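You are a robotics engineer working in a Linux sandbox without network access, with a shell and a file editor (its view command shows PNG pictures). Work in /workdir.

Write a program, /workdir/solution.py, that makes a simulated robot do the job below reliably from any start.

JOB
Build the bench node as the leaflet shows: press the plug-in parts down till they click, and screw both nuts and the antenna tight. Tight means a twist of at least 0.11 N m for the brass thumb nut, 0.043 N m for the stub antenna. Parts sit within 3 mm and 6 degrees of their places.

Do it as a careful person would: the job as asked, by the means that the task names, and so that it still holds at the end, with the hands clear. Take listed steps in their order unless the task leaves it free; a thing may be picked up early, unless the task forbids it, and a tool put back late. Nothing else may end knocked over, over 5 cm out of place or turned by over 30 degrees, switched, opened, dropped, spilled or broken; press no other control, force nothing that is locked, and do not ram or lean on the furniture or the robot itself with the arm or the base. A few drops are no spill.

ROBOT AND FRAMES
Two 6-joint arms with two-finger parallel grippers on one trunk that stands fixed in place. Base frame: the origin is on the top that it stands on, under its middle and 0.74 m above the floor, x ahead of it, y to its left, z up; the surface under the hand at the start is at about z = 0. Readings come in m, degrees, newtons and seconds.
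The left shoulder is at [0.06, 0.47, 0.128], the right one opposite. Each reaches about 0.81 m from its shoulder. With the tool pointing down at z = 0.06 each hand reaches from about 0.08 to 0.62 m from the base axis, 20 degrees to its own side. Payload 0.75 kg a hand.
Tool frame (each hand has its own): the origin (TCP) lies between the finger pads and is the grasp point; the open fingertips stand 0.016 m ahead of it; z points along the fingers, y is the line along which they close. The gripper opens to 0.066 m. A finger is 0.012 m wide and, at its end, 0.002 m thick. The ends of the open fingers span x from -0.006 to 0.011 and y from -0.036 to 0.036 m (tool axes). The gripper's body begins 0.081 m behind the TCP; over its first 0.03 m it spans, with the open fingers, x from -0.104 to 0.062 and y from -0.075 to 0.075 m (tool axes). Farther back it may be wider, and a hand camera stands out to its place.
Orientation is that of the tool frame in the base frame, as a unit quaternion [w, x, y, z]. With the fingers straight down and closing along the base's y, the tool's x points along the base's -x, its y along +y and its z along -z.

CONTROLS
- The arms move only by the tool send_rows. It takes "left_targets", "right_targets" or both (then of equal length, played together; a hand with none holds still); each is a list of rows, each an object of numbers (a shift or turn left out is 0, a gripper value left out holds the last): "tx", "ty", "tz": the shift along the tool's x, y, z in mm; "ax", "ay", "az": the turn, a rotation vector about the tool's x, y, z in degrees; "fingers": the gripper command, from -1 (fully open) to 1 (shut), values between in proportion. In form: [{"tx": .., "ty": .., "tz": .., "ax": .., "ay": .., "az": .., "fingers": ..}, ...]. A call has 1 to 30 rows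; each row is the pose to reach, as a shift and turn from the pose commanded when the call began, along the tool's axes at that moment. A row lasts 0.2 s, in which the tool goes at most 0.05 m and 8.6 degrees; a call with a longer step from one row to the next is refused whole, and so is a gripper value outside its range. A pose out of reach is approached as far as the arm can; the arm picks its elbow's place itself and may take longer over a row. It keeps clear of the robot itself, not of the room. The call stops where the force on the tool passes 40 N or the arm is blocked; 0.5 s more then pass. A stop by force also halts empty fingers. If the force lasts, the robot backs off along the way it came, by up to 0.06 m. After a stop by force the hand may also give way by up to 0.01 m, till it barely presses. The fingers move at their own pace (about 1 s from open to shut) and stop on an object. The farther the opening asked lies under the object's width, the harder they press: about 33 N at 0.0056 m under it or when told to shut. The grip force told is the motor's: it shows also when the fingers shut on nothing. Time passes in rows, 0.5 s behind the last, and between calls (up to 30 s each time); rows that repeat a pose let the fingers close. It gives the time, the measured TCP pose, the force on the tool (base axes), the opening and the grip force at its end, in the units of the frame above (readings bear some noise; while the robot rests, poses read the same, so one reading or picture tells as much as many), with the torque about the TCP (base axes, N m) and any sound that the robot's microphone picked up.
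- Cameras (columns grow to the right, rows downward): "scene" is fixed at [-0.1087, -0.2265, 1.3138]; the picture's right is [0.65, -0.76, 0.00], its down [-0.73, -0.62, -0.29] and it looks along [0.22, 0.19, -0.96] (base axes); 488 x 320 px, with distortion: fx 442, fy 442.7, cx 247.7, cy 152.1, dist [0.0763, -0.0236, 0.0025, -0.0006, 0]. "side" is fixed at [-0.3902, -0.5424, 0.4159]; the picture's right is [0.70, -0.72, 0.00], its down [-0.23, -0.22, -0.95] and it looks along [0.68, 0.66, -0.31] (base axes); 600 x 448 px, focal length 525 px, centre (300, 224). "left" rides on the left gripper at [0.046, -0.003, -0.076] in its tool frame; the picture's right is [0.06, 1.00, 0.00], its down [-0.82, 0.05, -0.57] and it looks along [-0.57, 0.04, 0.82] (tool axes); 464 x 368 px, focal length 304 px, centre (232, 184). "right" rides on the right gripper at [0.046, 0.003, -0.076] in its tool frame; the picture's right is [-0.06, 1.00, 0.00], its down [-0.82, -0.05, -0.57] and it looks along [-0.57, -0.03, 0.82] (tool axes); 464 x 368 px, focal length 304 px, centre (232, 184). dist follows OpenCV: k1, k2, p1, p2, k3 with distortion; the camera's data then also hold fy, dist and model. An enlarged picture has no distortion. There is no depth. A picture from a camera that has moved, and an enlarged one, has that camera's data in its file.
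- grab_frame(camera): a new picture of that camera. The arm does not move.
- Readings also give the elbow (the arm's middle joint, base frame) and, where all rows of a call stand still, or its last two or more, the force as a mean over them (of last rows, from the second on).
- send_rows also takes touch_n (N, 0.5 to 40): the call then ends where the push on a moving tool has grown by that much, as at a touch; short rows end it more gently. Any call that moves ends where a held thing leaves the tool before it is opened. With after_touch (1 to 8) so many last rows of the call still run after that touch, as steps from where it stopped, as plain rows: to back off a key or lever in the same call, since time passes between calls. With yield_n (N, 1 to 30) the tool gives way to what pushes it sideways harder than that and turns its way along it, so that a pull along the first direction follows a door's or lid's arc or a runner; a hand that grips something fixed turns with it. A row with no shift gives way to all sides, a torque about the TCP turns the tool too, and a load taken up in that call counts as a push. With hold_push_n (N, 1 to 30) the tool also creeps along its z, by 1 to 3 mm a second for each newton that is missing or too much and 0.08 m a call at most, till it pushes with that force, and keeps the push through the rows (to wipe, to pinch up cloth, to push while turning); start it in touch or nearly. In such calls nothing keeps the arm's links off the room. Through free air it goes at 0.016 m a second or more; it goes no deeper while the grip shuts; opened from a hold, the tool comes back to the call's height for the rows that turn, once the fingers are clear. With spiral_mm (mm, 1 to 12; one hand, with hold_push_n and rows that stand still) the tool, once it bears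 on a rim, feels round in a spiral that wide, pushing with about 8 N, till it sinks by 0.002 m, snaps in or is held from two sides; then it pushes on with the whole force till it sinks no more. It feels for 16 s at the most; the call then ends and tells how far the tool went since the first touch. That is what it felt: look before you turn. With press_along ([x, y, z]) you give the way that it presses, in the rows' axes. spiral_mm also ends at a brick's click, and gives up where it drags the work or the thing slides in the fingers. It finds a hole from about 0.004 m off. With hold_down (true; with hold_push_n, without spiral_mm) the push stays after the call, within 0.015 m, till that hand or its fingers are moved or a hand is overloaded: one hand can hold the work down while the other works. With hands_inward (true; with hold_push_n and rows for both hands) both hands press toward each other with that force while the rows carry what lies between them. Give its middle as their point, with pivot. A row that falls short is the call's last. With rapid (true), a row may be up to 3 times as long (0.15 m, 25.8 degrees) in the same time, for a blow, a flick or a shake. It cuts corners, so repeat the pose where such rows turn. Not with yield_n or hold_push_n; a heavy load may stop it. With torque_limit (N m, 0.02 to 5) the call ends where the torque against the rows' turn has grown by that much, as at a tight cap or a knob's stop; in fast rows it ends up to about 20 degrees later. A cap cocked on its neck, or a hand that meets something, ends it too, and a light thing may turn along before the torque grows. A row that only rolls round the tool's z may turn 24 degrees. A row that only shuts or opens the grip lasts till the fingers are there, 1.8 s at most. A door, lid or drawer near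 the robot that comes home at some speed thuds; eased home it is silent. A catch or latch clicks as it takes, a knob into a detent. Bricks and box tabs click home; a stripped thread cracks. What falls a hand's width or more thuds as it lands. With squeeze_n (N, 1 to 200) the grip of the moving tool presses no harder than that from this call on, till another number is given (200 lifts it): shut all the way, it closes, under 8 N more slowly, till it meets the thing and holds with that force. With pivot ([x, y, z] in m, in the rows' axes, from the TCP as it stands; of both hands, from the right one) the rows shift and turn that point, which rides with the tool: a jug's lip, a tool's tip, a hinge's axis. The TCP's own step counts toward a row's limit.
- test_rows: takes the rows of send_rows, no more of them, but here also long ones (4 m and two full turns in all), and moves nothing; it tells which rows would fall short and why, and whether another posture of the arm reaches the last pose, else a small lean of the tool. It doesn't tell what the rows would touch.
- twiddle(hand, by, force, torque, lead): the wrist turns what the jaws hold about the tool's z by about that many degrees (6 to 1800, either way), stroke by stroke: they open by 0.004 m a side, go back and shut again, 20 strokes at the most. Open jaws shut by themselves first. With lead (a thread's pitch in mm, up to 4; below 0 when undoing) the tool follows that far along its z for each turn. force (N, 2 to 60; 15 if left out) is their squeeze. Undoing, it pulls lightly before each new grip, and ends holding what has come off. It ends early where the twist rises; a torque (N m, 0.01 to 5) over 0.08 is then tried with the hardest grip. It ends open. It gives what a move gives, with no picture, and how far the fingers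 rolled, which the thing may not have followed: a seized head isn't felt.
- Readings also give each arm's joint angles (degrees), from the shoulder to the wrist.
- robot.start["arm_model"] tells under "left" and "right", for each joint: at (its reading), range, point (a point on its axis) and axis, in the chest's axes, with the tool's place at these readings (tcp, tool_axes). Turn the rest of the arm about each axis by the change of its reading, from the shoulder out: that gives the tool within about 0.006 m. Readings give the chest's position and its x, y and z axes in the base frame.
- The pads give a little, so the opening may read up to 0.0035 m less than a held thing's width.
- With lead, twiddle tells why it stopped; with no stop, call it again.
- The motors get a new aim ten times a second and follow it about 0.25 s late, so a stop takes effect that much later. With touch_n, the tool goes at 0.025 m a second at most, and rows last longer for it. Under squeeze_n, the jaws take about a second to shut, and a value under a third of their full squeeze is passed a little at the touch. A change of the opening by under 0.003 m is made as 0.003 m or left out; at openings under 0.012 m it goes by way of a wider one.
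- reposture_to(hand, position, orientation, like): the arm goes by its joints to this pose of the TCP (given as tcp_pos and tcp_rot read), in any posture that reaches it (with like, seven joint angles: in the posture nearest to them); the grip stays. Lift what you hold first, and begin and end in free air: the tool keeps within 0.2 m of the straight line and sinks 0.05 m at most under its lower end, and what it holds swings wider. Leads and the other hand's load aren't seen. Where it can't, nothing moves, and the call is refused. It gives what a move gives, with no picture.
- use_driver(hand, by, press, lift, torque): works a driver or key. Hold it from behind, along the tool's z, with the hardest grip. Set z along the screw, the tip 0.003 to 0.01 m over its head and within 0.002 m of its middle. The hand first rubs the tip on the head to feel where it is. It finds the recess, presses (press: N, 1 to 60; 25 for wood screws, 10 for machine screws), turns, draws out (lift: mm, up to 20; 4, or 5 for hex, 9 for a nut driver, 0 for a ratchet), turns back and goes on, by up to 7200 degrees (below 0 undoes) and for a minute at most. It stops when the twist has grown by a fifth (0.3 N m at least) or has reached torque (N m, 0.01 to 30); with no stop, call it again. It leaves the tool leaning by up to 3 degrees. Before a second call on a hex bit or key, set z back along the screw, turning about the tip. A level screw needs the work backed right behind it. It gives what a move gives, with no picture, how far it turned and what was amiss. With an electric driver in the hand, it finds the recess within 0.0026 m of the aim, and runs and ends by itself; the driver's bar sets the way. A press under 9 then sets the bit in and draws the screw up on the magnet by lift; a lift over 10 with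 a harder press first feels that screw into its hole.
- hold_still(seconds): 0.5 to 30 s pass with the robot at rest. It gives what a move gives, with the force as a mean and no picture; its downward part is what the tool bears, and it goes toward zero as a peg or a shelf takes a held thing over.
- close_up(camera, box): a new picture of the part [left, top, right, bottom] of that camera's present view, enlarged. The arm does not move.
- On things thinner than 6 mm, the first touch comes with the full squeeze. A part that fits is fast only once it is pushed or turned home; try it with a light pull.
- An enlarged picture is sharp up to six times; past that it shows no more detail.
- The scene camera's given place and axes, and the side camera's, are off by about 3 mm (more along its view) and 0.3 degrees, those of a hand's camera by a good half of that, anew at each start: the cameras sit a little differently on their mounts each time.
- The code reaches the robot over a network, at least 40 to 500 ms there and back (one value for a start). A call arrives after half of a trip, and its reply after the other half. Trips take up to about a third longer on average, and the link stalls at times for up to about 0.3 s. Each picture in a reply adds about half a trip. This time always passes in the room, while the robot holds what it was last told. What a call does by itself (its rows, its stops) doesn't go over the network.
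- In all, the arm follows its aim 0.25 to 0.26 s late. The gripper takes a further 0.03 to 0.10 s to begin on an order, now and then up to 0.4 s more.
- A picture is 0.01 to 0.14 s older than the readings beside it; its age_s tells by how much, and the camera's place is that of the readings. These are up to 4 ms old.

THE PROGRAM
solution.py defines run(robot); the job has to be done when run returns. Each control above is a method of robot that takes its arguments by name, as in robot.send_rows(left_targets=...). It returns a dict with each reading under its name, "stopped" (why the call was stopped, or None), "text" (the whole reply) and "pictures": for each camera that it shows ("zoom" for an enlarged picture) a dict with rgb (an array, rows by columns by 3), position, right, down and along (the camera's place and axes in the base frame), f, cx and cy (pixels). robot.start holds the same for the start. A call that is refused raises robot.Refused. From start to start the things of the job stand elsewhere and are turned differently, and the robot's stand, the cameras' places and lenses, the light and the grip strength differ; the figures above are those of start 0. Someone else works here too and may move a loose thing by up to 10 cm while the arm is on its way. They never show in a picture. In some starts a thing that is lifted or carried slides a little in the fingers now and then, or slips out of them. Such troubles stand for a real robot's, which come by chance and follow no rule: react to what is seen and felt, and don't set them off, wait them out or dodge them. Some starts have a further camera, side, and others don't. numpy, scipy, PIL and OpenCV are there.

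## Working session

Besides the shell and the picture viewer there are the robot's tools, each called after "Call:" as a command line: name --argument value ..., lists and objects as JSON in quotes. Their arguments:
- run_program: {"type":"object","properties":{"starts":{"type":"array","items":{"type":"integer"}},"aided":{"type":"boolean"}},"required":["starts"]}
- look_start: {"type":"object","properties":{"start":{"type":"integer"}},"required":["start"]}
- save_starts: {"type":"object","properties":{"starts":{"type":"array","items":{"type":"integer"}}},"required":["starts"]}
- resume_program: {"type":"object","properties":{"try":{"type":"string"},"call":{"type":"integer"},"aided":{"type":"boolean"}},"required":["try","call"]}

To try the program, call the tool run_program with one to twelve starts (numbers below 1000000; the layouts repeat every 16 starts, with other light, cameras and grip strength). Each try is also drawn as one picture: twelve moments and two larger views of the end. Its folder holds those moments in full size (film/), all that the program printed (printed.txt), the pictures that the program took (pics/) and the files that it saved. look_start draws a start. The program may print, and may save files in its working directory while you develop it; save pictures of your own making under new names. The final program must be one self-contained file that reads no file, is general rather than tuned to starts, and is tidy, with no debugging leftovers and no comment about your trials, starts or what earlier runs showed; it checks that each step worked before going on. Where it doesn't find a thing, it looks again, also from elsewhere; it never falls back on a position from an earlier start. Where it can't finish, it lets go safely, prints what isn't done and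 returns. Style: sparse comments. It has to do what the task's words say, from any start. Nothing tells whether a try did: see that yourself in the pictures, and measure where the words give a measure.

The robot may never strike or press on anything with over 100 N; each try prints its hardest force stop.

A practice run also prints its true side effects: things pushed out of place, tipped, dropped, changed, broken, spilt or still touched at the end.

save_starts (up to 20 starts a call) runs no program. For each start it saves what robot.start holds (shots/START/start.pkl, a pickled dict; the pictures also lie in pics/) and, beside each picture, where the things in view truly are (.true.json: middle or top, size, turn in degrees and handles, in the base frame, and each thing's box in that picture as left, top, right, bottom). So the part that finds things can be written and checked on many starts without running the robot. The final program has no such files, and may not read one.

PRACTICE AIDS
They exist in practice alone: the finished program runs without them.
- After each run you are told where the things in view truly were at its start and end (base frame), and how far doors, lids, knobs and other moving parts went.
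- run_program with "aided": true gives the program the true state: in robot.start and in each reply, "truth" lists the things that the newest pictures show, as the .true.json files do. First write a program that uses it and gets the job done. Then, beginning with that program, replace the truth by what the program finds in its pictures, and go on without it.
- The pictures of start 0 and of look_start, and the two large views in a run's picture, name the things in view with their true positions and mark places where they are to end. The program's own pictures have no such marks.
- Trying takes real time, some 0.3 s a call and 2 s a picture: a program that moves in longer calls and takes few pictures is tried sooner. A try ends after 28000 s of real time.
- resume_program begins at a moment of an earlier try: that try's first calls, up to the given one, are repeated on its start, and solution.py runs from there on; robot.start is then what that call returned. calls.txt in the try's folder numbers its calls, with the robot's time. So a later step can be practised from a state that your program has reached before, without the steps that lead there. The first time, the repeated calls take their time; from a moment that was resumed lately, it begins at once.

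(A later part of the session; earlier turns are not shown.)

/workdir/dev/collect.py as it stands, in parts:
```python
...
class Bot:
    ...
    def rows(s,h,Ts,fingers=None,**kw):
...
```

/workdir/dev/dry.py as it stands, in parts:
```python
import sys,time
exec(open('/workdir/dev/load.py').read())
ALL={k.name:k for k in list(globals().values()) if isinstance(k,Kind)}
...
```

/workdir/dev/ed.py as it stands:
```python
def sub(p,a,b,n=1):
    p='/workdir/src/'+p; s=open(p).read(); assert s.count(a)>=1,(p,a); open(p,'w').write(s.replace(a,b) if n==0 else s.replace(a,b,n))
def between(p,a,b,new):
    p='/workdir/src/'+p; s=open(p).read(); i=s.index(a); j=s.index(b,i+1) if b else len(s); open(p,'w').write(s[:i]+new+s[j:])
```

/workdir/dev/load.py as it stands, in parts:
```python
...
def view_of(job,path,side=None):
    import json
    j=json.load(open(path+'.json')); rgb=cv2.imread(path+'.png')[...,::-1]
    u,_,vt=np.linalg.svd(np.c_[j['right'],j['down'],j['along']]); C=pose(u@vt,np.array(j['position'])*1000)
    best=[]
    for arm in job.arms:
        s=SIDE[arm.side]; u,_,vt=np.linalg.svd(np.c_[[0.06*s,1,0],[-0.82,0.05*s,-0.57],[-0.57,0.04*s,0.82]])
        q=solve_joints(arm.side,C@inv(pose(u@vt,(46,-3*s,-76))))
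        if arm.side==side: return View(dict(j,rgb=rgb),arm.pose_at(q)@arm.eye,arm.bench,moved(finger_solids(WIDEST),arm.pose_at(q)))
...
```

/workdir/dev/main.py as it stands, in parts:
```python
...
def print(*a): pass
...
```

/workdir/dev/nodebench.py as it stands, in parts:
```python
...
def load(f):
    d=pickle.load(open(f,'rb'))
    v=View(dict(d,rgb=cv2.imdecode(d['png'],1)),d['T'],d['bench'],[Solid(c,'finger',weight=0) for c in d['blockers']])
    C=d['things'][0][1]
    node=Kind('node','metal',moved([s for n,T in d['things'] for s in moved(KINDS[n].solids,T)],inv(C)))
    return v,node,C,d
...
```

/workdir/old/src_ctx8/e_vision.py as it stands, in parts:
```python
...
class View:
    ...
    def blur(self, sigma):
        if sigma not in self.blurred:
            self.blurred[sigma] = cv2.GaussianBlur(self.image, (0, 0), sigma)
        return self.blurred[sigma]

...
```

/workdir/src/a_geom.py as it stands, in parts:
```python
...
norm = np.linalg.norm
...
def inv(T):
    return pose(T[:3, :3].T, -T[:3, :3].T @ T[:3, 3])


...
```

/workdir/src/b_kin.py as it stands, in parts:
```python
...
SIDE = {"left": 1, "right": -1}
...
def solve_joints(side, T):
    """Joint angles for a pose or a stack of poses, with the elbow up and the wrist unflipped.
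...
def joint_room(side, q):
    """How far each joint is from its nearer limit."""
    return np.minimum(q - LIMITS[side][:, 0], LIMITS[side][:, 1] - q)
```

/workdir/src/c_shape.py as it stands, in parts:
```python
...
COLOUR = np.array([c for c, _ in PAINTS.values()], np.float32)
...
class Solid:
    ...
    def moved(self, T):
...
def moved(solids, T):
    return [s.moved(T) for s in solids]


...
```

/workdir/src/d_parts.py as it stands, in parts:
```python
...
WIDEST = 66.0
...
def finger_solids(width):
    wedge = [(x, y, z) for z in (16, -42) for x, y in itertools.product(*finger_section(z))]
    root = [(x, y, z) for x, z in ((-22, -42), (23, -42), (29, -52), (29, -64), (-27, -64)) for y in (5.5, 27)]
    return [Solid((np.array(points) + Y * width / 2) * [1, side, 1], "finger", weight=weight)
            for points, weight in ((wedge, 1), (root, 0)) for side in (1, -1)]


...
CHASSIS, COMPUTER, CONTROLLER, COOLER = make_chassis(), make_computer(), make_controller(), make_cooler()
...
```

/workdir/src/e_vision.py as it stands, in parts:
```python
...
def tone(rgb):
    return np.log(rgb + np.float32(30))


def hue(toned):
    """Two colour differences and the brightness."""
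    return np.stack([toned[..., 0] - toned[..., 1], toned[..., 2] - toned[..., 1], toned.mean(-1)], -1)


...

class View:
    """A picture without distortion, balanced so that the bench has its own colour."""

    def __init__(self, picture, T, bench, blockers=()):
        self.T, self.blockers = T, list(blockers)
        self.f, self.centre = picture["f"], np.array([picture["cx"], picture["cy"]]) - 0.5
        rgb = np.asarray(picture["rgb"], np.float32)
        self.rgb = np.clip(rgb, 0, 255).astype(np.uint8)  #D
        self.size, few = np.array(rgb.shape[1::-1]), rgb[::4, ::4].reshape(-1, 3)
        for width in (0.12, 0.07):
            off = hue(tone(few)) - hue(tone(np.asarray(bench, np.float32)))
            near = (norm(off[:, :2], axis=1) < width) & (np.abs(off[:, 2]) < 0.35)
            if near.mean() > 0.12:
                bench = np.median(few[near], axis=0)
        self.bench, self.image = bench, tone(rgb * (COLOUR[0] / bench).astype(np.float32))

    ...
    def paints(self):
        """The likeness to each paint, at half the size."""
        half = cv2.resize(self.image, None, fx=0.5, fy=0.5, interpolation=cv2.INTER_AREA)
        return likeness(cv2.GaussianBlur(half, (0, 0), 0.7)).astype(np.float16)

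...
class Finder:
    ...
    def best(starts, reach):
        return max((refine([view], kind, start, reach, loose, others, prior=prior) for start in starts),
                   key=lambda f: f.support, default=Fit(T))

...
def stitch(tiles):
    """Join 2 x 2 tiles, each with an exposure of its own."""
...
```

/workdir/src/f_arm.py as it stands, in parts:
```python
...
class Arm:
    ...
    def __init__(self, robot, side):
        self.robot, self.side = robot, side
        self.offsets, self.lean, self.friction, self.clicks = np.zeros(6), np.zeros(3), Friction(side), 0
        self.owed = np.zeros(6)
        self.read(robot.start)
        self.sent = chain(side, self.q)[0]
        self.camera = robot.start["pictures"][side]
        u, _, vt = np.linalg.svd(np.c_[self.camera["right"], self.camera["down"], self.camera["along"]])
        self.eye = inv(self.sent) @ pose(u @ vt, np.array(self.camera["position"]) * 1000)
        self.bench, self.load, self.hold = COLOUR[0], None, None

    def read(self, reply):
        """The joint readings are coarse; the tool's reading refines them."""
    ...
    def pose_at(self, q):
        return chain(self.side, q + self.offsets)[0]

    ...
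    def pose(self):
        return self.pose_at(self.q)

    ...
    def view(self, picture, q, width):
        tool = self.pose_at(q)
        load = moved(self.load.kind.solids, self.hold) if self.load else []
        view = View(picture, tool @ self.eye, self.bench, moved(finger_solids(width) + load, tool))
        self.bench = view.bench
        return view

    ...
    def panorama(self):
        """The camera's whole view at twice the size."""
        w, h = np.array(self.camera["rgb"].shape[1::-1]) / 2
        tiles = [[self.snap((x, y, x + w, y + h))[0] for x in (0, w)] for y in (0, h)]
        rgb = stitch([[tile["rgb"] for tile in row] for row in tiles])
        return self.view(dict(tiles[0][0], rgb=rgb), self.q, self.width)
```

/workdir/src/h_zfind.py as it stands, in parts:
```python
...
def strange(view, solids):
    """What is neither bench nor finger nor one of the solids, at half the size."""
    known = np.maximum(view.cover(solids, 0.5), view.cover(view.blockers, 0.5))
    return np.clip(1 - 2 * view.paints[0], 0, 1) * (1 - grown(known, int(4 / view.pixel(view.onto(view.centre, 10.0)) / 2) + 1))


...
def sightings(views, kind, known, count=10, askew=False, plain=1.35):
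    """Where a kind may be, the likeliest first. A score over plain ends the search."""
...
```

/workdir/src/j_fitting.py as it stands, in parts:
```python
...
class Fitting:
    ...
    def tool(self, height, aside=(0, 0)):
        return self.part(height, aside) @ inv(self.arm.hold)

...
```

```bash
cd /workdir && cat > dev/pano.py <<'EOF'
exec(open('/workdir/dev/load.py').read())
import json,sys
def panoramas(d,job=None,first=0,last=10**9):
    """Rebuild the panoramas of a run from its saved tiles."""
    fs=sorted(glob.glob(d+'/pics/*_zoom.json'),key=lambda f:int(f.split('/')[-1].split('_')[0])); js=[json.load(open(f)) for f in fs]; out=[]; bench={'left':COLOUR[0],'right':COLOUR[0]}
    for i in range(len(fs)-3):
        n=int(fs[i].split('/')[-1].split('_')[0])
        if first<=n<=last and js[i]['f']<680 and js[i]['cx']>440 and js[i]['cy']>350 and js[i+3]['cx']<30 and js[i+3]['cy']<30 and abs(js[i]['f']-js[i+3]['f'])<1 and norm(np.subtract(js[i]['position'],js[i+3]['position']))<0.003:
            t=[cv2.imread(f[:-4]+'png')[...,::-1] for f in fs[i:i+4]]; rgb=stitch([t[:2],t[2:]]); j=js[i]
            u,_,vt=np.linalg.svd(np.c_[j['right'],j['down'],j['along']]); C=pose(u@vt,np.array(j['position'])*1000); best=[]
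            for side in('left','right'):
                s=SIDE[side]; u,_,vt=np.linalg.svd(np.c_[[0.06*s,1,0],[-0.82,0.05*s,-0.57],[-0.57,0.04*s,0.82]]); E=pose(u@vt,(46,-3*s,-76))
                q=solve_joints(side,C@inv(E)); f0=json.load(open(f'{d}/pics/000_{side}.json'))['f']
                best.append((abs(2*f0-j['f'])+(joint_room(side,q).min()<-3)*50,side,q,E))
            _,side,q,E=min(best,key=lambda b:b[0])
            if job: arm=next(a for a in job.arms if a.side==side); tool=arm.pose_at(q); E=arm.eye
            else: tool=C@inv(E)
            v=View(dict(j,rgb=rgb),tool@E,bench[side],moved(finger_solids(WIDEST),tool)); bench[side]=v.bench; v.n=n; v.side=side; out.append(v)
    return out
EOF
cat > /tmp/t.py <<'EOF'
exec(open('/workdir/dev/pano.py').read())
vs=panoramas('runs/027_start38',last=60)
for v in vs[:3]: print(v.n,v.side,v.bench,np.median(v.rgb.reshape(-1,3),0))
v=vs[0]
f=sightings([v],COMPUTER,[],2,True)[0]; print(f.score,f.support)
cv2.imwrite('/tmp/m.png',np.hstack([cv2.resize(v.rgb[...,::-1],None,fx=.5,fy=.5),np.dstack([np.uint8(strange(v,[])*255)]*3),np.dstack([np.uint8(v.paints[0]*255)]*3)]))
EOF
python3 /tmp/t.py
```

```text
6 right [100. 135. 172.] [116. 135. 153.]
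13 right [100. 135. 172.] [134. 150. 167.]
19 right [100. 135. 172.] [126. 146. 166.]
0.7026382869864121 0.7472755347126416
```

View /tmp/m.png

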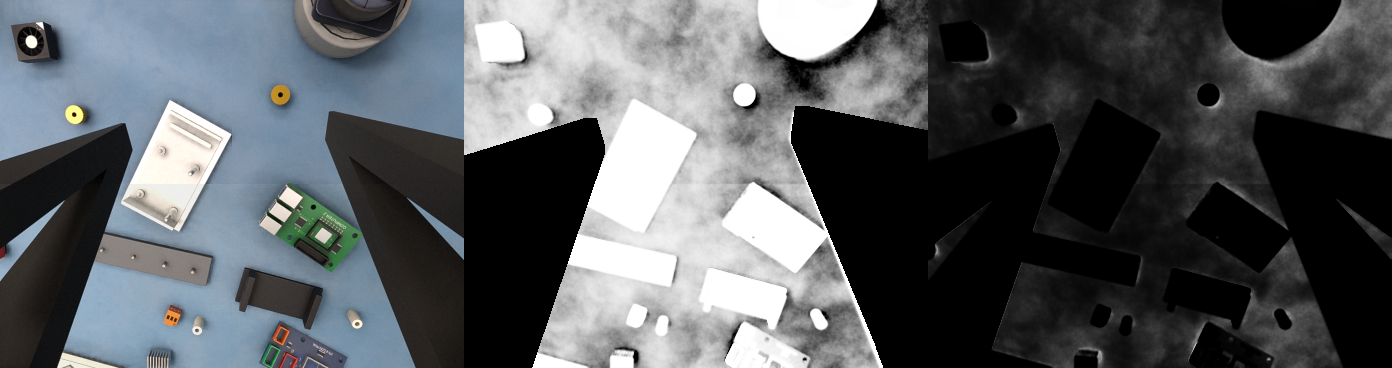

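Call:
save_starts --starts '[100,101,102,103,104,105,106,107,108,109,110,111,112,113,114,115,116,117,118,119]'

```text
shots/100: start.pkl, pics/000_scene.true.json, pics/000_right.true.json, pics/000_left.true.json, pics/000_side.true.json
shots/101: start.pkl, pics/000_scene.true.json, pics/000_right.true.json, pics/000_left.true.json, pics/000_side.true.json
shots/102: start.pkl, pics/000_scene.true.json, pics/000_right.true.json, pics/000_left.true.json, pics/000_side.true.json
shots/103: start.pkl, pics/000_scene.true.json, pics/000_right.true.json, pics/000_left.true.json, pics/000_side.true.json
shots/104: start.pkl, pics/000_scene.true.json, pics/000_right.true.json, pics/000_left.true.json, pics/000_side.true.json
shots/105: start.pkl, pics/000_scene.true.json, pics/000_right.true.json, pics/000_left.true.json, pics/000_side.true.json
shots/106: start.pkl, pics/000_scene.true.json, pics/000_right.true.json, pics/000_left.true.json, pics/000_side.true.json
shots/107: start.pkl, pics/000_scene.true.json, pics/000_right.true.json, pics/000_left.true.json, pics/000_side.true.json
shots/108: start.pkl, pics/000_scene.true.json, pics/000_right.true.json, pics/000_left.true.json, pics/000_side.true.json
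shots/109: start.pkl, pics/000_scene.true.json, pics/000_right.true.json, pics/000_left.true.json, pics/000_side.true.json
shots/110: start.pkl, pics/000_scene.true.json, pics/000_right.true.json, pics/000_left.true.json, pics/000_side.true.json
shots/111: start.pkl, pics/000_scene.true.json, pics/000_right.true.json, pics/000_left.true.json, pics/000_side.true.json
shots/112: start.pkl, pics/000_scene.true.json, pics/000_right.true.json, pics/000_left.true.json, pics/000_side.true.json
shots/113: start.pkl, pics/000_scene.true.json, pics/000_right.true.json, pics/000_left.true.json, pics/000_side.true.json
shots/114: start.pkl, pics/000_scene.true.json, pics/000_right.true.json, pics/000_left.true.json, pics/000_side.true.json
shots/115: start.pkl, pics/000_scene.true.json, pics/000_right.true.json, pics/000_left.true.json, pics/000_side.true.json
shots/116: start.pkl, pics/000_scene.true.json, pics/000_right.true.json, pics/000_left.true.json, pics/000_side.true.json
shots/117: start.pkl, pics/000_scene.true.json, pics/000_right.true.json, pics/000_left.true.json, pics/000_side.true.json
shots/118: start.pkl, pics/000_scene.true.json, pics/000_right.true.json, pics/000_left.true.json, pics/000_side.true.json
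shots/119: start.pkl, pics/000_scene.true.json, pics/000_right.true.json, pics/000_left.true.json, pics/000_side.true.json
```

```bash
cd /workdir && cat > /tmp/t.py <<'EOF'
exec(open('/workdir/dev/load.py').read())
seen=set(); rows=[]
for f in sorted(glob.glob('runs/02[5-7]*/pics/000_[lr]*.png')+glob.glob('shots/*/pics/*_left.png')+glob.glob('shots/*/pics/*_right.png')):
    key=(f.split('/')[1].split('start')[-1],f.split('_')[-1])
    if key in seen: continue
    seen.add(key)
    rgb=np.float32(cv2.imread(f)[...,::-1]); few=cv2.blur(rgb,(3,3))[::3,::3].reshape(-1,3); h=hue(tone(few))-hue(tone(COLOUR[0])); ok=h[:,2]>-0.6
    H,xe,ye=np.histogram2d(h[ok,0],h[ok,1],bins=100,range=[[-.5,.5]]*2); H=cv2.GaussianBlur(H,(0,0),2); i,j=np.unravel_index(H.argmax(),H.shape)
    c=np.array([xe[i],ye[j]])+.005; near=ok&(norm(h[:,:2]-c,axis=1)<.06)
    rows.append((norm(c),key,c,np.median(few[near],0),near.mean(),np.median(h[near,2])))
for r in sorted(rows,key=lambda r:-r[0])[:25]: print(*r)
print(len(rows),np.percentile([r[5] for r in rows],[0,5,50,95,100]),np.percentile([r[4] for r in rows],[0,5,50]),np.median([r[2] for r in rows],0),np.std([r[2] for r in rows],0))
EOF
python3 /tmp/t.py
```

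```text
0.3819031290785663 ('12', 'right.png') [ 0.27 -0.28] [166.56 161.67 149.22] 0.3266194597429845 0.14768457
0.35362409420173846 ('112', 'right.png') [ 0.26 -0.24] [230.56 227.11 217.78] 0.2731182795698925 0.44755554
0.34677081768799406 ('44', 'left.png') [ 0.26 -0.23] [212.56 209.56 202.78] 0.34954104379753476 0.37913203
0.3326409475695979 ('117', 'right.png') [ 0.24 -0.22] [222.33 221.11 215.78] 0.3237345921846315 0.42612696
0.3253459696999488 ('108', 'right.png') [ 0.22 -0.23] [165.78 168.89 163.67] 0.2952006294256491 0.18414402
0.28363709207365667 ('28', 'right.png') [ 0.19 -0.21] [201.44 213.11 211.11] 0.2917912404930501 0.3804531
0.18506755523321747 ('33', 'left.png') [ 0.15 -0.11] [123.33 137.67 153.  ] 0.3925517964857068 0.026583195
0.14159802258506293 ('40', 'left.png') [ 0.1  -0.09] [102.78 120.89 137.78] 0.34492525570416993 -0.08518505
0.14159802258506293 ('5', 'left.png') [ 0.09 -0.1 ] [124.11 148.89 166.56] 0.38888014686598477 0.07516527
0.13509256086106294 ('38', 'right.png') [ 0.1  -0.08] [120.33 141.56 162.67] 0.4240230789404668 0.045883894
0.12747548783981957 ('6', 'right.png') [ 0.08 -0.09] [134.56 162.56 185.44] 0.4589037503278259 0.1515069
0.12747548783981957 ('33', 'right.png') [ 0.08 -0.09] [117.56 141.44 160.33] 0.4009965906110674 0.03579378
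0.12747548783981957 ('42', 'left.png') [ 0.08 -0.09] [102.22 125.78 143.  ] 0.4088644112247574 -0.064382076
0.11853269591129699 ('5', 'right.png') [ 0.06 -0.1 ] [110.89 139.22 155.89] 0.34681353265145554 0.008957386
0.10977249200050074 ('27', 'right.png') [ 0.06 -0.09] [108.44 136.56 154.  ] 0.44683975872016785 -0.0036959648
0.10700467279516349 ('7', 'left.png') [ 0.07 -0.08] [124.56 155.   179.44] 0.373511670600577 0.10783386
0.10700467279516349 ('40', 'right.png') [ 0.07 -0.08] [109.78 135.33 156.  ] 0.4263309729871492 -0.0026390553
0.09924716620639609 ('19', 'right.png') [ 0.08 -0.07] [ 97.67 121.44 144.11] 0.34466299501704695 -0.08357191
0.0961769203083567 ('42', 'right.png') [ 0.05 -0.08] [101.11 130.44 150.78] 0.34639391555205873 -0.04377103
0.0961769203083567 ('118', 'left.png') [ 0.05 -0.08] [139.89 175.94 201.67] 0.4007343299239444 0.20889854
0.09300537618869141 ('7', 'right.png') [ 0.06 -0.08] [118.78 149.33 174.22] 0.35174403356936795 0.076084614
0.09300537618869141 ('118', 'right.png') [ 0.06 -0.08] [126.78 158.78 183.72] 0.3831104117492788 0.12636304
0.09192388155425123 ('3', 'left.png') [ 0.07 -0.07] [ 99.11 125.33 148.  ] 0.3945974298452662 -0.06284094
0.08746427842267954 ('38', 'left.png') [ 0.05 -0.08] [110.33 140.67 165.56] 0.3837922895357986 0.025119305
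0.08514693182963205 ('1', 'left.png') [ 0.07 -0.06] [102.33 128.56 155.44] 0.38998164175190136 -0.03684187
120 [-0.33 -0.19 -0.02  0.18  0.45] [0.27 0.33 0.38] [ 0.03 -0.04] [0.06 0.05]
```

```bash
cd /workdir && cat > /tmp/e.py <<'EOF'
exec(open('/workdir/dev/ed.py').read())
sub('e_vision.py','''class View:
''','''def bluest(rgb):
    """The colour of the bluest broad area, which in a wide view is the bench."""
    few = np.float32(rgb[::4, ::4]).reshape(-1, 3)
    few = few[few.mean(1) > 0.6 * np.percentile(few.mean(1), 60)]
    blue = tone(few) @ (-1, 0, 1)
    return np.median(few[blue >= np.percentile(blue, 75)], axis=0)


class View:
''')
sub('e_vision.py','for width in (0.12, 0.07):','for width in (0.12, 0.09, 0.07):')
sub('f_arm.py','self.bench, self.load, self.hold = COLOUR[0], None, None','self.bench, self.load, self.hold = bluest(self.camera["rgb"]), None, None')
sub('f_arm.py','''        return self.view(dict(tiles[0][0], rgb=rgb), self.q, self.width)''','''        self.bench = bluest(rgb)
        return self.view(dict(tiles[0][0], rgb=rgb), self.q, self.width)''')
sub('../dev/pano.py',"tool@E,bench[side],","tool@E,bluest(rgb),")
EOF
python3 /tmp/e.py; cat > /tmp/t.py <<'EOF'
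exec(open('/workdir/dev/pano.py').read())
seen=set(); rows=[]
for f in sorted(glob.glob('runs/02[5-7]*/pics/000_[lr]*.png')+glob.glob('shots/*/pics/*_left.png')+glob.glob('shots/*/pics/*_right.png')):
    key=(f.split('/')[1].split('start')[-1],f.split('_')[-1])
    if key in seen: continue
    seen.add(key)
    rgb=cv2.imread(f)[...,::-1]; b=bluest(rgb); v=View(dict(rgb=rgb,f=300,cx=1,cy=1),np.eye(4),b)
    rows.append(((v.paints[0]>.5).mean(),key,b,v.bench,hue(tone(v.bench))-hue(tone(b)),hue(tone(v.bench))-hue(tone(COLOUR[0]))))
for r in sorted(rows,key=lambda r:r[0])[:10]: print(*r)
print()
for r in sorted(rows,key=lambda r:-norm(r[5][:2]))[:4]: print(*r)
for d in sorted(glob.glob('runs/027*')):
    vs=panoramas(d,last=170); print(d,' '.join(f"{v.side[0]}{(v.paints[0]>.5).mean():.2f}/{norm((hue(tone(v.bench))-hue(tone(COLOUR[0])))[:2]):.2f}" for v in vs[:12]))
EOF
python3 /tmp/t.py
```

```text
0.3146551724137931 ('112', 'right.png') [102. 136. 165.] [104. 137. 165.] [ 0.01 -0.01  0.01] [ 0.02 -0.05  0.  ]
0.3209098575712144 ('12', 'right.png') [ 79. 105. 123.] [ 82. 107. 124.] [ 0.01 -0.01  0.02] [ 0.04 -0.09 -0.2 ]
0.3310766491754123 ('32', 'left.png') [103. 134. 161.] [104. 134. 160.] [ 0.01 -0.01  0.  ] [ 0.04 -0.06 -0.01]
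0.33152173913043476 ('16', 'left.png') [ 95. 129. 158.] [ 95. 128. 156.] [ 0.01 -0.   -0.01] [ 0.   -0.04 -0.06]
0.33196682908545727 ('117', 'right.png') [ 97. 132. 163.] [102. 136. 167.] [ 0.01 -0.    0.03] [ 0.01 -0.03 -0.  ]
0.3339345952023988 ('26', 'right.png') [ 80. 113. 142.] [ 84.5 116.  144. ] [ 0.02 -0.01  0.02] [-0.   -0.03 -0.13]
0.3340985757121439 ('9', 'left.png') [ 87. 117. 142.] [ 88. 116. 140.] [ 0.02 -0.   -0.  ] [ 0.03 -0.05 -0.13]
0.33552754872563717 ('0', 'left.png') [105. 137. 164.] [107. 137. 162.] [ 0.01 -0.01  0.  ] [ 0.04 -0.06  0.  ]
0.3374484632683658 ('25', 'left.png') [ 96. 134. 166.] [ 96. 132. 163.] [ 0.01 -0.   -0.01] [-0.01 -0.03 -0.03]
0.3375187406296852 ('34', 'left.png') [ 96. 138. 178.] [ 98. 139. 179.] [ 0.01 -0.    0.01] [-0.04  0.01  0.01]

0.39990161169415295 ('33', 'left.png') [116. 134. 150.] [124. 138. 153.] [ 0.03 -0.01  0.03] [ 0.15 -0.12  0.03]
0.35223013493253374 ('40', 'left.png') [ 96. 117. 135.] [103. 122. 138.] [ 0.02 -0.02  0.04] [ 0.1  -0.1  -0.08]
0.38750937031484256 ('5', 'left.png') [121. 148. 167.] [124. 149. 167.] [ 0.01 -0.01  0.01] [ 0.09 -0.11  0.08]
0.4267709895052474 ('38', 'right.png') [114. 138. 160.] [120. 142. 163.] [ 0.02 -0.01  0.03] [ 0.1  -0.09  0.05]
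runs/027_start32 r0.59/0.07 l0.57/0.06 l0.56/0.06 r0.59/0.08 r0.58/0.08 l0.56/0.06 l0.40/0.07 r0.53/0.08 r0.55/0.07
runs/027_start33 l0.57/0.19 l0.52/0.19 l0.61/0.17 r0.61/0.14 r0.58/0.14 r0.55/0.15 r0.55/0.13 l0.59/0.18 l0.64/0.18 r0.59/0.15 r0.49/0.15 r0.59/0.14
runs/027_start34 r0.60/0.05 r0.52/0.04 r0.62/0.04 l0.60/0.04 l0.60/0.02 r0.55/0.04 r0.64/0.04 l0.59/0.04 r0.59/0.04 r0.52/0.04 l0.59/0.04 l0.55/0.02
runs/027_start35 r0.57/0.02 l0.64/0.08 l0.60/0.08 l0.57/0.07 r0.56/0.04 r0.54/0.04 r0.53/0.04 l0.61/0.07 r0.56/0.03
runs/027_start36 l0.57/0.02 l0.62/0.02 r0.55/0.03 r0.60/0.02 l0.59/0.01 r0.57/0.03 r0.55/0.02 l0.59/0.02
runs/027_start37 r0.58/0.05 l0.57/0.07 l0.57/0.06 r0.60/0.06 r0.62/0.05 r0.49/0.05 r0.52/0.06 l0.59/0.04 r0.53/0.05 r0.60/0.05
runs/027_start38 r0.56/0.15 r0.50/0.13 r0.60/0.14 l0.61/0.09 l0.67/0.08 r0.61/0.15 r0.49/0.15 r0.57/0.15 r0.57/0.14 r0.50/0.14 r0.60/0.15 l0.61/0.09
runs/027_start39 r0.57/0.07 l0.61/0.03 l0.61/0.05 r0.57/0.07 r0.41/0.06 r0.54/0.08 l0.59/0.04 l0.59/0.04 r0.56/0.08 l0.59/0.04
runs/027_start40 r0.59/0.12 r0.51/0.11 l0.63/0.14 l0.55/0.15 r0.60/0.11 r0.59/0.12 l0.57/0.13 l0.56/0.13 r0.62/0.11 r0.57/0.11
runs/027_start42 l0.60/0.12 l0.65/0.12 l0.54/0.13 r0.58/0.11 r0.57/0.11 l0.64/0.12 l0.55/0.12 r0.57/0.11 r0.48/0.10
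runs/027_start43 r0.58/0.06 l0.66/0.02 l0.57/0.02 r0.60/0.08 r0.59/0.07 r0.61/0.08 l0.62/0.03 l0.61/0.02 l0.55/0.02 r0.60/0.07
runs/027_start44 r0.61/0.06 r0.52/0.07 r0.53/0.06 l0.68/0.05 r0.55/0.07 r0.63/0.07 r0.55/0.08 l0.62/0.05 l0.46/0.06 l0.64/0.05 r0.52/0.07
```

```bash
cd /workdir && grep -vE "poise|sweep|reply" runs/027_start33/log.txt | cut -c1-170 | sed -n 18,135p
```

```text
[62 128s c7] #9 cal computer board sup 0.73 len 1181
[62 128s c7]    misfits [2.14 3.45 3.09 3.21 0.65 1.68 9.55 7.49] [np.float64(2.6), np.float64(0.2)]
[66 145s c7] #10 cal computer board sup 0.70 len 1128
[66 145s c7]    misfits [2.42 3.31 4.02 3.92 0.98 1.56 9.74 7.07 4.37] [np.float64(1.9), np.float64(1.3)]
[68 150s c7] #11 cal computer board sup 0.64 len 1191
[68 150s c8]    misfits [2.46 3.3  4.19 4.05 1.05 1.57 9.43 7.28 5.42 5.16] [np.float64(1.8), np.float64(0.9)]
[71 162s c8] #12 cal computer board sup 0.69 len 1129
[71 162s c8]    misfits [2.51 3.3  4.36 4.17 1.13 1.59 9.19 7.7  5.92 4.95 3.19] [np.float64(1.7), np.float64(0.5)]
[73 166s c8] #13 cal computer board sup 0.64 len 1234
[73 166s c8]    misfits [2.53 3.3  4.45 4.24 1.17 1.6  9.49 8.41 6.33 4.38 3.37 7.51] [np.float64(1.7), np.float64(0.6)]
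[117 228s c18] found controller board 1.06 [113.11 100.6    9.1 ]
[117 228s c22] found chassis 1.01 [255.78 -95.65  21.42]
[117 228s c24] found peg block 1.08 [ 352.03 -180.53   15.26]
[117 228s c25] found board rest 0.29 True
[117 228s c30] found radio 1.20 [ 169.1  -402.68    9.82]
[117 228s c31] found four-pole plug 1.42 [ 131.06 -118.68    6.49]
[117 228s c32] found three-pole plug 1.47 [ 467.32 -242.13    6.38]
[117 228s c32] found nut 1.54 [ 265.66 -233.33    7.2 ]
[117 228s c33] found nut 1.64 [ 175.54 -199.33    8.39]
[117 228s c39] found fan 0.50 True
[117 228s c44] found cooler 1.31 [123.16 -47.76   7.83]
[117 228s c45] found antenna 1.43 [ 359.55 -258.06   39.06]
[117 228s c48] found spacer 1.25 [ 133.01 -161.76   10.15]
[117 228s c50] found spacer 0.61 True
[118 262s c50] checkpoint 0 call 118 rss 296 281
[118 262s c50] ===== computer board
[121 270s c50] #15 inspect node sup 0.90 len 811 d [ 0.06 -0.31  0.41] [-0.43  0.49 -0.02]
[123 275s c51] #16 inspect computer board sup 0.75 len 1119 d [-0.19  2.13 -5.93] [2.49 0.59 0.41]
[123 275s c51] plan computer board right final True cost 0.01 0.20 lean 2.56 w 58
[126 286s c52] #17 check node sup 0.85 len 547 d [ 0.05  0.22 -0.13] [ 0.33 -0.15  0.04]
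[128 288s c52] #18 check node sup 0.87 len 573 d [ 0.3 -0.   0.3] [-0.02 -0.02 -0.  ]
[131 298s c53] #19 check computer board sup 0.52 len 917 d [ 0.94 -3.31  1.39] [-1.53 -1.96  0.14]
[131 298s c53] #20 check computer board sup 0.69 len 931 d [-1.06  1.11  3.54] [-2.23  0.19 -0.08]
[133 301s c53] #21 check computer board sup 0.78 len 882 d [ 0.16 -0.11  0.75] [ 1.07  1.05 -0.52]
[138 313s c54] pick miss [0.32 2.08 3.33] force [-2.5 -5.8 -0.2]
[139 315s c54] gripped computer board 56.40 58 33.30 force [-1.22 -3.37  0.55] moved [0.51 2.04 3.49]
[141 318s c54] #22 hold computer board sup 0.72 len 886 d [-0.02  0.25 -0.45] [-1.25  0.16  0.12]
[141 318s c54] TROUBLE the computer board sits badly in the fingers
[144 322s c54] #23 hold computer board sup 0.76 len 884 d [ 0.05 -0.02 -0.06] [-0.2  -0.08 -0.  ]
[146 325s c54] #24 hold computer board sup 0.74 len 884 d [-0.04  0.    0.04] [0.06 0.08 0.03]
[148 330s c54] put [ 0.3   1.   -1.51] [0.  0.2 1.2]
[149 332s c54] put [ 0.48  1.26 -0.33] [1.1 0.4 3.7]
[153 337s c54] #25 check computer board sup 0.75 len 918 d [-0.29  0.53  0.09] [0.22 0.01 0.22]
[155 341s c59] #26 inspect computer board sup 0.72 len 1233 d [ 0.39  0.61 -1.16] [ 0.93  0.33 -0.51]
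[155 341s c59] plan computer board right final True cost 0.03 0.21 lean 0.97 w 58
[157 349s c59] #27 check node sup 0.85 len 462 d [-0.13  0.31 -0.27] [-0.26  0.08 -0.02]
[159 352s c60] #28 check node sup 0.84 len 482 d [0.28 0.06 0.74] [ 0.18 -0.03 -0.04]
[162 362s c60] #29 check computer board sup 0.82 len 813 d [-0.02 -0.67  1.34] [-0.97 -0.52  0.33]
[164 365s c60] #30 check computer board sup 0.76 len 803 d [-0.12 -0.15 -0.14] [ 0.04 -0.07 -0.03]
[170 378s c60] pick miss [ 0.28 -0.2  -0.18] force [-0.7 -1.3  0.7]
[171 379s c60] gripped computer board 56.90 58 32.70 force [-1.07 -3.34  1.67] moved [ 0.24 -0.3  -0.13]
[173 382s c60] #31 hold computer board sup 0.74 len 781 d [0.11 0.   0.08] [-0.07  0.02 -0.05]
[175 390s c60] #32 hold computer board sup 0.78 len 781 d [ 0.18  0.03 -0.04] [ 0.03 -0.12  0.01]
[177 393s c60] #33 hold computer board sup 0.78 len 781 d [-0.03 -0.01 -0.02] [-0.02  0.02  0.02]
[180 399s c60] hover [0. 0.] [-0.05 -0.41  1.71] [-0.19  0.05 -0.14] [ 0.  -0.6  0.4]
[181 402s c60] dip [-0.79  0.04 -3.34] [-0.7  1.6  1.1]
[182 402s c60] #34 hold computer board sup 0.77 len 781 d [0.01 0.01 0.01] [-0.02 -0.    0.01]
[182 402s c60] dipped [-0.78  0.03 -3.34] [-0.7  1.6  1.1]
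[183 404s c60] down 18.87 [-0.04 -0.5  18.18] [0.2 0.8 1.6]
[184 406s c60] down 10.69 [ 0.68 -0.49 10.53] [0.3 1.1 2.4]
[185 408s c60] down 2.50 [ 0.46 -0.46  2.6 ] [0.  0.4 2.3]
[186 410s c60] lowered [ 0.07 -0.21  0.36] [-0.1 -0.6 11.4]
[187 412s c61] push 7 [ 0.19 -0.3   0.34] [-0.78 -1.03  8.54]
[192 420s c61] #35 check node sup 0.91 len 386 d [-0.42 -0.23 -0.51] [ 0.06  0.03 -0.03]
[193 420s c61] #36 height computer board sup 0.76 len 814 d [ 0.49 -0.19 -0.37] [-0.34  0.44  0.1 ]
[194 423s c61] checkpoint 1 call 194 rss 357 281
[194 423s c61] ===== cooler
[196 426s c62] #37 inspect cooler sup 0.87 len 301 d [ 0.01 -0.39 -0.79] [-0.41 -0.11  0.22]
[196 426s c63] plan cooler right final True cost 0.67 1.36 lean 22.33 w 28
[199 436s c63] #38 check cooler sup 0.76 len 427 d [0.75 0.41 0.82] [ 0.82 -0.25 -0.05]
[201 439s c63] #39 check cooler sup 0.74 len 418 d [-0.29  0.21  0.32] [-0.01  0.05 -0.01]
[204 446s c63] pick miss [ 1.32 -1.41 -0.3 ] force [-0.5 -2.7  1.3]
[205 447s c63] gripped cooler 26.80 28 33.00 force [-1.07 -4.03  2.22] moved [ 0.86 -1.45 -0.22]
[207 450s c63] #40 hold cooler sup 0.74 len 405 d [ 0.16 -0.01  0.34] [ 0.13 -0.18  0.07]
[209 455s c63] #41 hold cooler sup 0.76 len 404 d [0.33 0.01 1.28] [-0.07 -4.45  0.1 ]
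[210 455s c64] #42 check node sup 0.64 len 630 d [1.37 0.79 0.75] [ 0.13  0.03 -0.03]
[213 461s c64] #43 hold cooler sup 0.89 len 401 d [0.19 0.   0.39] [ 0.1   3.15 -0.09]
[214 461s c64] #44 check node sup 0.66 len 479 d [-0.29 -0.04 -0.09] [-0.12 -0.02  0.18]
[217 468s c64] hover [0. 0.] [ 0.71 -0.76  1.99] [ 0.25 -0.22  0.05] [-1.  -2.1  1.6]
[218 470s c64] dip [ 0.26 -0.24 -1.96] [-4.1 -3.9  1.1]
[219 470s c64] #45 hold cooler sup 0.92 len 401 d [-0.08 -0.01  0.11] [ 0.05  0.03 -0.02]
[220 470s c65] #46 check node sup 0.68 len 489 d [ 0.28 -0.07 -0.49] [ 0.21 -0.16 -0.08]
[220 470s c65] dipped [ 0.38  0.12 -1.5 ] [-4.1 -3.9  1.1]
[221 474s c65] lowered [0.41 0.17 1.37] [-3.6 -4.7  4.3]
[222 476s c65] push 8 [0.48 0.12 1.32] [-0.8  -0.07  7.69]
[223 478s c65] push 14 [-0.05  0.45  0.09] [-0.47  1.41 11.23]
[228 487s c65] checkpoint 2 call 228 rss 450 281
[228 487s c65] ===== spacer
[230 494s c65] #47 inspect spacer sup 0.96 len 73 d [ 0.16 -0.31  1.57] [  0.15  -0.2  -86.55]
[230 494s c65] plan spacer right final True cost 0.05 0.10 lean 7.29 w 12
[232 498s c65] #48 check spacer sup 0.97 len 65 d [-0.14  0.12 -0.33] [-0.17 -0.11 -0.99]
[234 500s c65] #49 check spacer sup 0.94 len 67 d [ 0.13  0.14 -0.58] [0.04 0.05 0.07]
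[238 510s c65] pick miss [0.25 0.17 0.99] force [-0.3 -0.9  1.4]
[239 511s c65] gripped spacer 10.70 12 33.20 force [ 0.03 -1.29  1.35] moved [0.46 0.49 1.92]
[241 514s c65] #50 hold spacer sup 0.75 len 63 d [ 0.08 -0.01  0.03] [-0.07  0.1  -0.1 ]
[243 520s c65] #51 hold spacer sup 0.88 len 61 d [ 0.06  0.01 -0.12] [-0.03  0.03  0.06]
[244 520s c66] #52 check node sup 0.76 len 854 d [-0.73 -0.36  0.48] [-0.73  0.94  0.3 ]
[247 525s c66] #53 hold spacer sup 0.86 len 61 d [ 0.02 -0.01 -0.05] [ 0.06 -0.02  0.06]
[248 525s c66] #54 check node sup 0.76 len 711 d [ 0.31 -0.41 -0.2 ] [ 0.93 -0.14 -0.29]
[250 531s c66] hover [0. 0.] [ 0.4  -0.05  3.74] [ 0.7  -0.16  0.09] [ 2.5  6.3 -0.3]
[251 534s c66] dip [-0.45  0.5  -0.14] [ 0.3 -1.3  1.8]
[252 536s c66] dip [-0.44  0.8  -1.57] [0.5 2.4 2.1]
[253 538s c66] dip [-0.43  1.07 -3.27] [ 0.2 -1.2  1.2]
[254 538s c66] #55 hold spacer sup 0.90 len 61 d [-0.    0.01 -0.01] [ 0.05 -0.    0.07]
[255 538s c66] #56 check node sup 0.76 len 769 d [0.17 0.   0.73] [-0.67 -0.24  0.02]
[255 538s c66] dipped [-0.63  1.19 -4.59] [ 0.2 -1.2  1.2]
[256 540s c66] down 18.47 [ 0.18  0.1  19.26] [-3.2 -4.1  2.6]
[257 542s c66] down 12.74 [-0.16  0.43 12.53] [0.3 0.7 1.9]
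[258 544s c66] down 7.00 [-0.14  0.68  6.46] [0.6 0.3 2.2]
[262 549s c67] #57 check node sup 0.75 len 1683 d [ 0.2   0.15 -0.18] [-0.45  0.04  0.25]
[263 549s c67] #58 height spacer sup 0.68 len 42 d [-0.2   1.1  -1.94] [-1.55 -0.48 -0.05]
[264 553s c67] checkpoint 3 call 264 rss 510 281
[264 553s c67] ===== spacer
[274 562s c70] sighted spacer 1.33 [335.28 218.38   9.99]
[278 582s c71] #59 inspect spacer sup 0.90 len 73
[278 582s c71] sighted spacer 0.35 [352.1   39.28   6.11]
[278 582s c71] sighted spacer 0.23 [319.77  39.03   8.62]
[344 689s c77] sighted spacer 0.59 [ 74.21 125.41   9.68]
```

```bash
cd /workdir && grep -vE "poise|sweep|reply|sighted" runs/027_start33/log.txt | cut -c1-170 | awk -F'[][ ]' '$2>1008' | head -90
```

```text
[1020 1862s c156] #74 inspect spacer sup 0.94 len 78
[1020 1862s c156] plan spacer left final True cost 0.03 0.30 lean 7.33 w 12
[1023 1872s c157] #75 check spacer sup 0.94 len 66 d [-1.59  1.36  0.25] [-0.13  0.03  0.7 ]
[1025 1874s c157] #76 check spacer sup 0.87 len 70 d [-0.29  0.33 -1.02] [0.09 0.08 0.23]
[1029 1883s c157] pick miss [ 0.14 -0.94  0.39] force [-0.3  1.6  1.6]
[1030 1884s c157] gripped spacer 10.70 12 33.20 force [-0.31  0.17  1.3 ] moved [ 0.36 -1.01  0.55]
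[1032 1887s c157] #77 hold spacer sup 0.70 len 63 d [-0.09  0.06  0.3 ] [ 0.12  0.29 -0.04]
[1035 1900s c157] #78 hold spacer sup 0.83 len 64 d [ 0.15 -0.01 -0.33] [-0.27 -0.08 -0.13]
[1036 1900s c158] #79 check node sup 0.78 len 1346 d [ 1.18  0.2  -1.38] [ 0.18  0.71 -0.11]
[1039 1906s c158] #80 hold spacer sup 0.82 len 64 d [ 0.07 -0.01 -0.22] [ 0.02  0.07 -0.07]
[1040 1906s c158] #81 check node sup 0.75 len 1198 d [-0.06 -0.03  0.11] [ 0.02 -0.26 -0.09]
[1046 1920s c158] hover [0. 0.] [-0.29  0.03  1.87] [-0.13  0.26  0.2 ] [ 0.9 -3.1  2. ]
[1047 1922s c158] dip [ 0.69  0.33 -0.78] [-2.3  7.7  2.2]
[1048 1924s c158] dip [ 0.21  0.57 -5.15] [ 2.4 -3.6  2.4]
[1049 1924s c158] #82 hold spacer sup 0.88 len 64 d [ 0.03 -0.01 -0.06] [-0.04 -0.05 -0.11]
[1050 1924s c159] #83 check node sup 0.75 len 1145 d [ 0.23  0.4  -0.18] [0.27 0.18 0.05]
[1050 1924s c159] dipped [-0.09  0.88 -4.92] [ 2.4 -3.6  2.4]
[1051 1928s c159] down 15.44 [-0.28  0.15 15.34] [ 1.  -2.   1.1]
[1052 1929s c159] down 7.00 [0.23 0.41 5.94] [ 0.5 -0.4  0.9]
[1056 1935s c159] #84 check node sup 0.75 len 1607 d [-0.01 -0.08 -0.68] [-0.33  0.15  0.28]
[1057 1935s c160] #85 height spacer sup 0.95 len 58 d [-0.36  0.53  1.84] [-0.82 -0.48  0.12]
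[1058 1939s c160] checkpoint 4 call 1058 rss 510 266
[1058 1939s c160] ===== controller board
[1060 1943s c162] #86 inspect controller board sup 0.70 len 1195 d [-1.47 -0.85 -1.12] [ 0.57 -0.05  0.44]
[1062 1952s c162] #87 inspect controller board sup 0.72 len 1357 d [-0.84 -0.72 -0.51] [-0.22  0.46  0.33]
[1140 2088s c175] #88 inspect controller board sup 0.83 len 1235 d [-0.65  0.76 -1.45] [0.3  0.16 0.47]
[1140 2088s c176] nudge left [ 0.5  -0.87  0.  ] 21.09
[1152 2126s c177] #89 inspect controller board sup 0.73 len 1308 d [-11.57  -2.57   0.34] [ -0.13  -0.43 -10.  ]
[1154 2130s c177] #90 inspect controller board sup 0.74 len 1257 d [-12.04  -1.97   0.2 ] [ -0.09  -0.11 -10.02]
[1232 2261s c190] #91 inspect controller board sup 0.76 len 1319 d [-11.64  -1.86   0.22] [ -0.24  -0.14 -10.04]
[1234 2265s c194] #92 inspect controller board sup 0.27 len 1315 d [207.96  16.46  -2.85] [ -0.63  21.42 -14.67]
[1302 2389s c206] #93 inspect controller board sup 0.78 len 1369 d [-11.37  -1.92   0.21] [ -0.28   0.19 -10.08]
[1304 2394s c209] #94 inspect controller board sup 0.69 len 1335 d [-11.5   -2.49   0.3 ] [ -0.01  -0.03 -10.12]
[1304 2394s c209] TROUBLE the controller board is nowhere in sight
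[1306 2399s c210] #95 inspect controller board sup 0.75 len 1353 d [-11.32  -2.24   0.44] [ -0.36  -0.18 -10.08]
[1308 2403s c210] #96 inspect controller board sup 0.78 len 1329 d [-11.61  -1.74   0.06] [ -0.09  -0.13 -10.1 ]
[1387 2545s c225] #97 inspect controller board sup 0.71 len 1434 d [-11.44  -2.08   1.32] [  0.16   0.05 -10.08]
[1389 2551s c226] #98 inspect controller board sup 0.76 len 1403 d [-11.26  -1.87   0.68] [ -0.34   0.06 -10.22]
[1457 2675s c239] #99 inspect controller board sup 0.80 len 1160 d [-11.8   -0.78  -0.1 ] [ -0.01  -0.3  -10.06]
[1457 2675s c240] nudge left [-0.17  0.98  0.  ] 21.09
[1468 2715s c242] #100 inspect controller board sup 0.67 len 1379 d [-9.42 -0.85  1.13] [-0.15  0.06 15.74]
[1470 2721s c243] #101 inspect controller board sup 0.76 len 1381 d [-9.64 -0.33  0.39] [-0.35  0.55 15.73]
[1549 2864s c257] #102 inspect controller board sup 0.71 len 1384 d [-9.73 -1.11  0.8 ] [-0.29  0.19 15.77]
[1551 2869s c259] #103 inspect controller board sup 0.69 len 1347 d [-9.39 -0.89  1.28] [-0.46  0.57 15.58]
[1573 2903s c260] GAVE UP time
```

```bash
cd /workdir && grep -vE "poise|sweep|sighted" runs/027_start43/log.txt | cut -c1-190 | awk -F'[][ ]' '$2>295 && $2<600' | head -120
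```

```text
[296 678s c55] dip [-0.6   0.25  0.19] [-1.3 -2.2 19. ]
[297 678s c55] #69 hold spacer sup 0.82 len 61 d [ 0.01  0.   -0.11] [ 0.14 -0.15  0.05]
[298 678s c55] #70 check node sup 0.75 len 1047 d [0.23 0.08 0.12] [-0.03  0.2   0.15]
[298 678s c55] dipped [-0.78 -0.06  0.14] [-1.3 -2.2 19. ]
[301 687s c55] hover [0.25 0.  ] [-0.08  1.46  2.7 ] [ 0.52 -0.47 -0.41] [-2.  -2.9 -0.8]
[302 690s c55] dip [ 0.56  0.55 -1.89] [-2.2 -3.7  0.4]
[303 692s c55] dip [ 0.75 -0.07 -3.45] [-1.2 -3.1  0. ]
[304 692s c55] #71 hold spacer sup 0.83 len 61 d [ 0.02 -0.   -0.06] [-0.08  0.16  0.05]
[305 692s c56] #72 check node sup 0.74 len 1041 d [-0.34 -0.26 -0.19] [ 0.03 -0.1  -0.09]
[305 692s c56] dipped [ 0.85  0.37 -3.18] [-1.2 -3.1  0. ]
[306 696s c56] down 19.42 [ 0.53  0.51 20.23] [0.4 2.  0.8]
[307 698s c56] down 13.21 [ 0.43 -0.13 13.46] [1.2 1.4 4. ]
[308 701s c56] down 7.00 [0.19 0.33 6.55] [-0.3 -0.1  2.4]
[312 707s c57] #73 check node sup 0.79 len 1643 d [ 0.41  0.05 -0.02] [-0.24  0.07  0.01]
[313 707s c57] #74 height spacer sup 0.92 len 67 d [ 0.08 -0.95  1.65] [-0.14  0.65  0.18]
[314 711s c57] checkpoint 4 call 314 rss 534 285
[314 711s c57] ===== controller board
[317 720s c58] #75 inspect controller board sup 0.83 len 1384 d [-0.13  0.15 -0.55] [ 0.61 -0.56 -0.29]
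[317 720s c58] plan controller board left final False cost 1.01 2.81 lean 23.74 w 31
[321 739s c58] #76 check controller board sup 0.88 len 1178 d [-0.25  0.72  0.93] [-0.73  0.3   0.3 ]
[323 742s c58] #77 check controller board sup 0.86 len 940 d [ 0.09 -0.01  0.11] [-0.01 -0.01  0.02]
[331 760s c58] pick miss [ 1.27  0.37 -0.44] force [-3.5  3.6  1.9]
[332 761s c58] gripped controller board 29.60 31 33.30 force [-3.    4.29  2.32] moved [ 1.42  0.3  -0.43]
[334 764s c58] #78 hold controller board sup 0.84 len 856 d [-0.37 -0.04 -0.14] [ 0.38  0.05 -0.35]
[337 776s c58] #79 hold controller board sup 0.80 len 857 d [ 0.05  0.04 -0.03] [0.07 0.17 0.05]
[339 782s c58] put [-0.32  0.33  0.02] [-0.1  1.7  4.6]
[340 784s c58] put [-0.3   0.34  0.18] [ 0.6 -0.2 10.2]
[344 791s c59] #80 check controller board sup 0.76 len 1185 d [-0.47  1.12 -0.34] [-0.06 -0.11  0.6 ]
[344 791s c59] plan controller board right final True cost 0.31 0.06 lean 20.94 w 25
[347 803s c60] #81 check node sup 0.83 len 1592 d [-0.16  0.39  0.79] [0.52 0.32 0.22]
[349 807s c60] #82 check node sup 0.79 len 1530 d [-0.14 -0.22 -0.07] [ 0.04  0.09 -0.03]
[351 813s c61] #83 check controller board sup 0.80 len 1280 d [ 0.55  0.33 -0.71] [-0.29  0.29 -0.14]
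[353 816s c61] #84 check controller board sup 0.80 len 1234 d [-0.1   0.03  0.14] [0.11 0.12 0.08]
[358 827s c61] pick miss [-1.08 -0.97  0.09] force [0.8 1.9 7.5]
[359 829s c61] gripped controller board 23.60 25 33.20 force [0.38 1.5  3.21] moved [-1.2  -0.98  0.31]
[361 832s c61] #85 hold controller board sup 0.78 len 1008 d [-0.04 -0.06  0.16] [-0.04 -0.07  0.19]
[363 838s c61] #86 hold controller board sup 0.75 len 1008 d [ 0.11  0.02 -0.02] [-0.22  0.23  0.04]
[365 841s c61] #87 hold controller board sup 0.77 len 1006 d [ 0.09  0.01 -0.1 ] [-0.11  0.05 -0.04]
[367 846s c61] hover [0. 0.] [-0.32  1.46  3.83] [ 1.11 -0.48 -0.43] [ 1.7  4.5 -0.8]
[368 849s c61] dip [ 0.79 -0.05 -1.43] [2.1 0.1 1. ]
[369 851s c61] dip [ 1.17 -1.1  -3.7 ] [2.9 1.8 1.1]
[370 851s c61] #88 hold controller board sup 0.75 len 1005 d [ 0.01  0.04 -0.03] [-0.01  0.1  -0.04]
[370 851s c61] dipped [ 1.18 -1.07 -3.65] [2.9 1.8 1.1]
[371 854s c61] lowered [ 1.25 -1.81  1.46] [ 0.2 -2.4  6.9]
[372 856s c61] push 10 [ 1.24 -1.77  1.45] [2.   1.69 5.58]
[373 858s c61] push 20 [ 1.25 -1.86  1.19] [ 0.7   2.34 12.8 ]
[375 863s c61] push 28 [ 1.23 -1.73  0.88] [-0.99  0.98 30.67]
[380 871s c62] #89 check node sup 0.90 len 249 d [-0.14 -1.4  -4.36] [ 0.25  0.01 -0.26]
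[381 871s c62] #90 height controller board sup 0.79 len 1213 d [ 1.   -0.15  3.4 ] [-0.72 -0.2  -0.01]
[385 883s c62] push 10 [-2.04 18.32  4.16] [-0.59  0.96  7.56]
[386 886s c62] push 20 [-1.95 18.3   3.94] [ 1.9   4.39 18.96]
[387 888s c62] push 28 [-2.19 18.29  3.97] [ 3.51  6.21 25.37]
[391 895s c63] #91 check node sup 0.51 len 321 d [ 0.04 -0.78  3.53] [-0.23  0.36  0.07]
[392 895s c63] #92 height controller board sup 0.76 len 1239 d [ 0.59 -0.5   3.9 ] [-0.55 -0.04  0.07]
[392 895s c63] TROUBLE the controller board doesn't go home
[394 900s c63] #93 inspect controller board sup 0.73 len 1374 d [ 0.1  -0.7   0.19] [-0.6   0.01  0.17]
[394 900s c63] plan controller board right final True cost 0.06 0.07 lean 0.32 w 25
[396 907s c64] #94 check node sup 0.39 len 1190 d [1.49 4.11 1.9 ] [-0.33 -0.45 -0.08]
[396 907s c64] TROUBLE the chassis is not where it was
[398 912s c65] #95 inspect node sup 0.58 len 1976 d [ 0.07 -0.61  4.82] [-0.59  0.25  0.1 ]
[400 918s c66] #96 inspect node sup 0.50 len 2043 d [-0.54 -0.2   4.43] [-0.61 -0.26  0.26]
[412 940s c71] #97 inspect node sup 0.49 len 2068 d [-0.63 -0.41  5.39] [-0.47  0.36  0.08]
[414 945s c72] #98 inspect node sup 0.55 len 1921 d [-0.02 -0.42  5.12] [-0.03  0.31  0.04]
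[483 1080s c82] #99 inspect node sup 0.59 len 2010 d [ 0.9  -0.2   3.99] [-1.62  0.08  0.28]
[487 1092s c83] #100 inspect node sup 0.46 len 2045 d [ 0.23 -0.41  4.89] [0.04 0.99 0.21]
[557 1228s c93] #101 inspect node sup 0.50 len 2057 d [-0.68 -0.34  4.92] [-0.57 -0.04  0.3 ]
[559 1233s c94] #102 inspect node sup 0.51 len 2067 d [-0.28 -0.36  6.12] [  -0.67    0.43 -179.9 ]
[559 1233s c94] TROUBLE the chassis is nowhere in sight
[561 1238s c94] #103 inspect node sup 0.51 len 1855 d [-0.64 -1.05  5.81] [   0.82    0.64 -179.89]
[563 1243s c95] #104 inspect node sup 0.51 len 2022 d [ 0.79 -0.4   7.61] [ 0.83  2.02 -0.11]
[575 1265s c99] #105 inspect node sup 0.50 len 2078 d [-0.17 -0.51  5.36] [-0.14  0.43  0.1 ]
[577 1270s c100] #106 inspect node sup 0.57 len 2033 d [-0.88 -0.3   3.76] [-0.78 -2.63  0.09]
```

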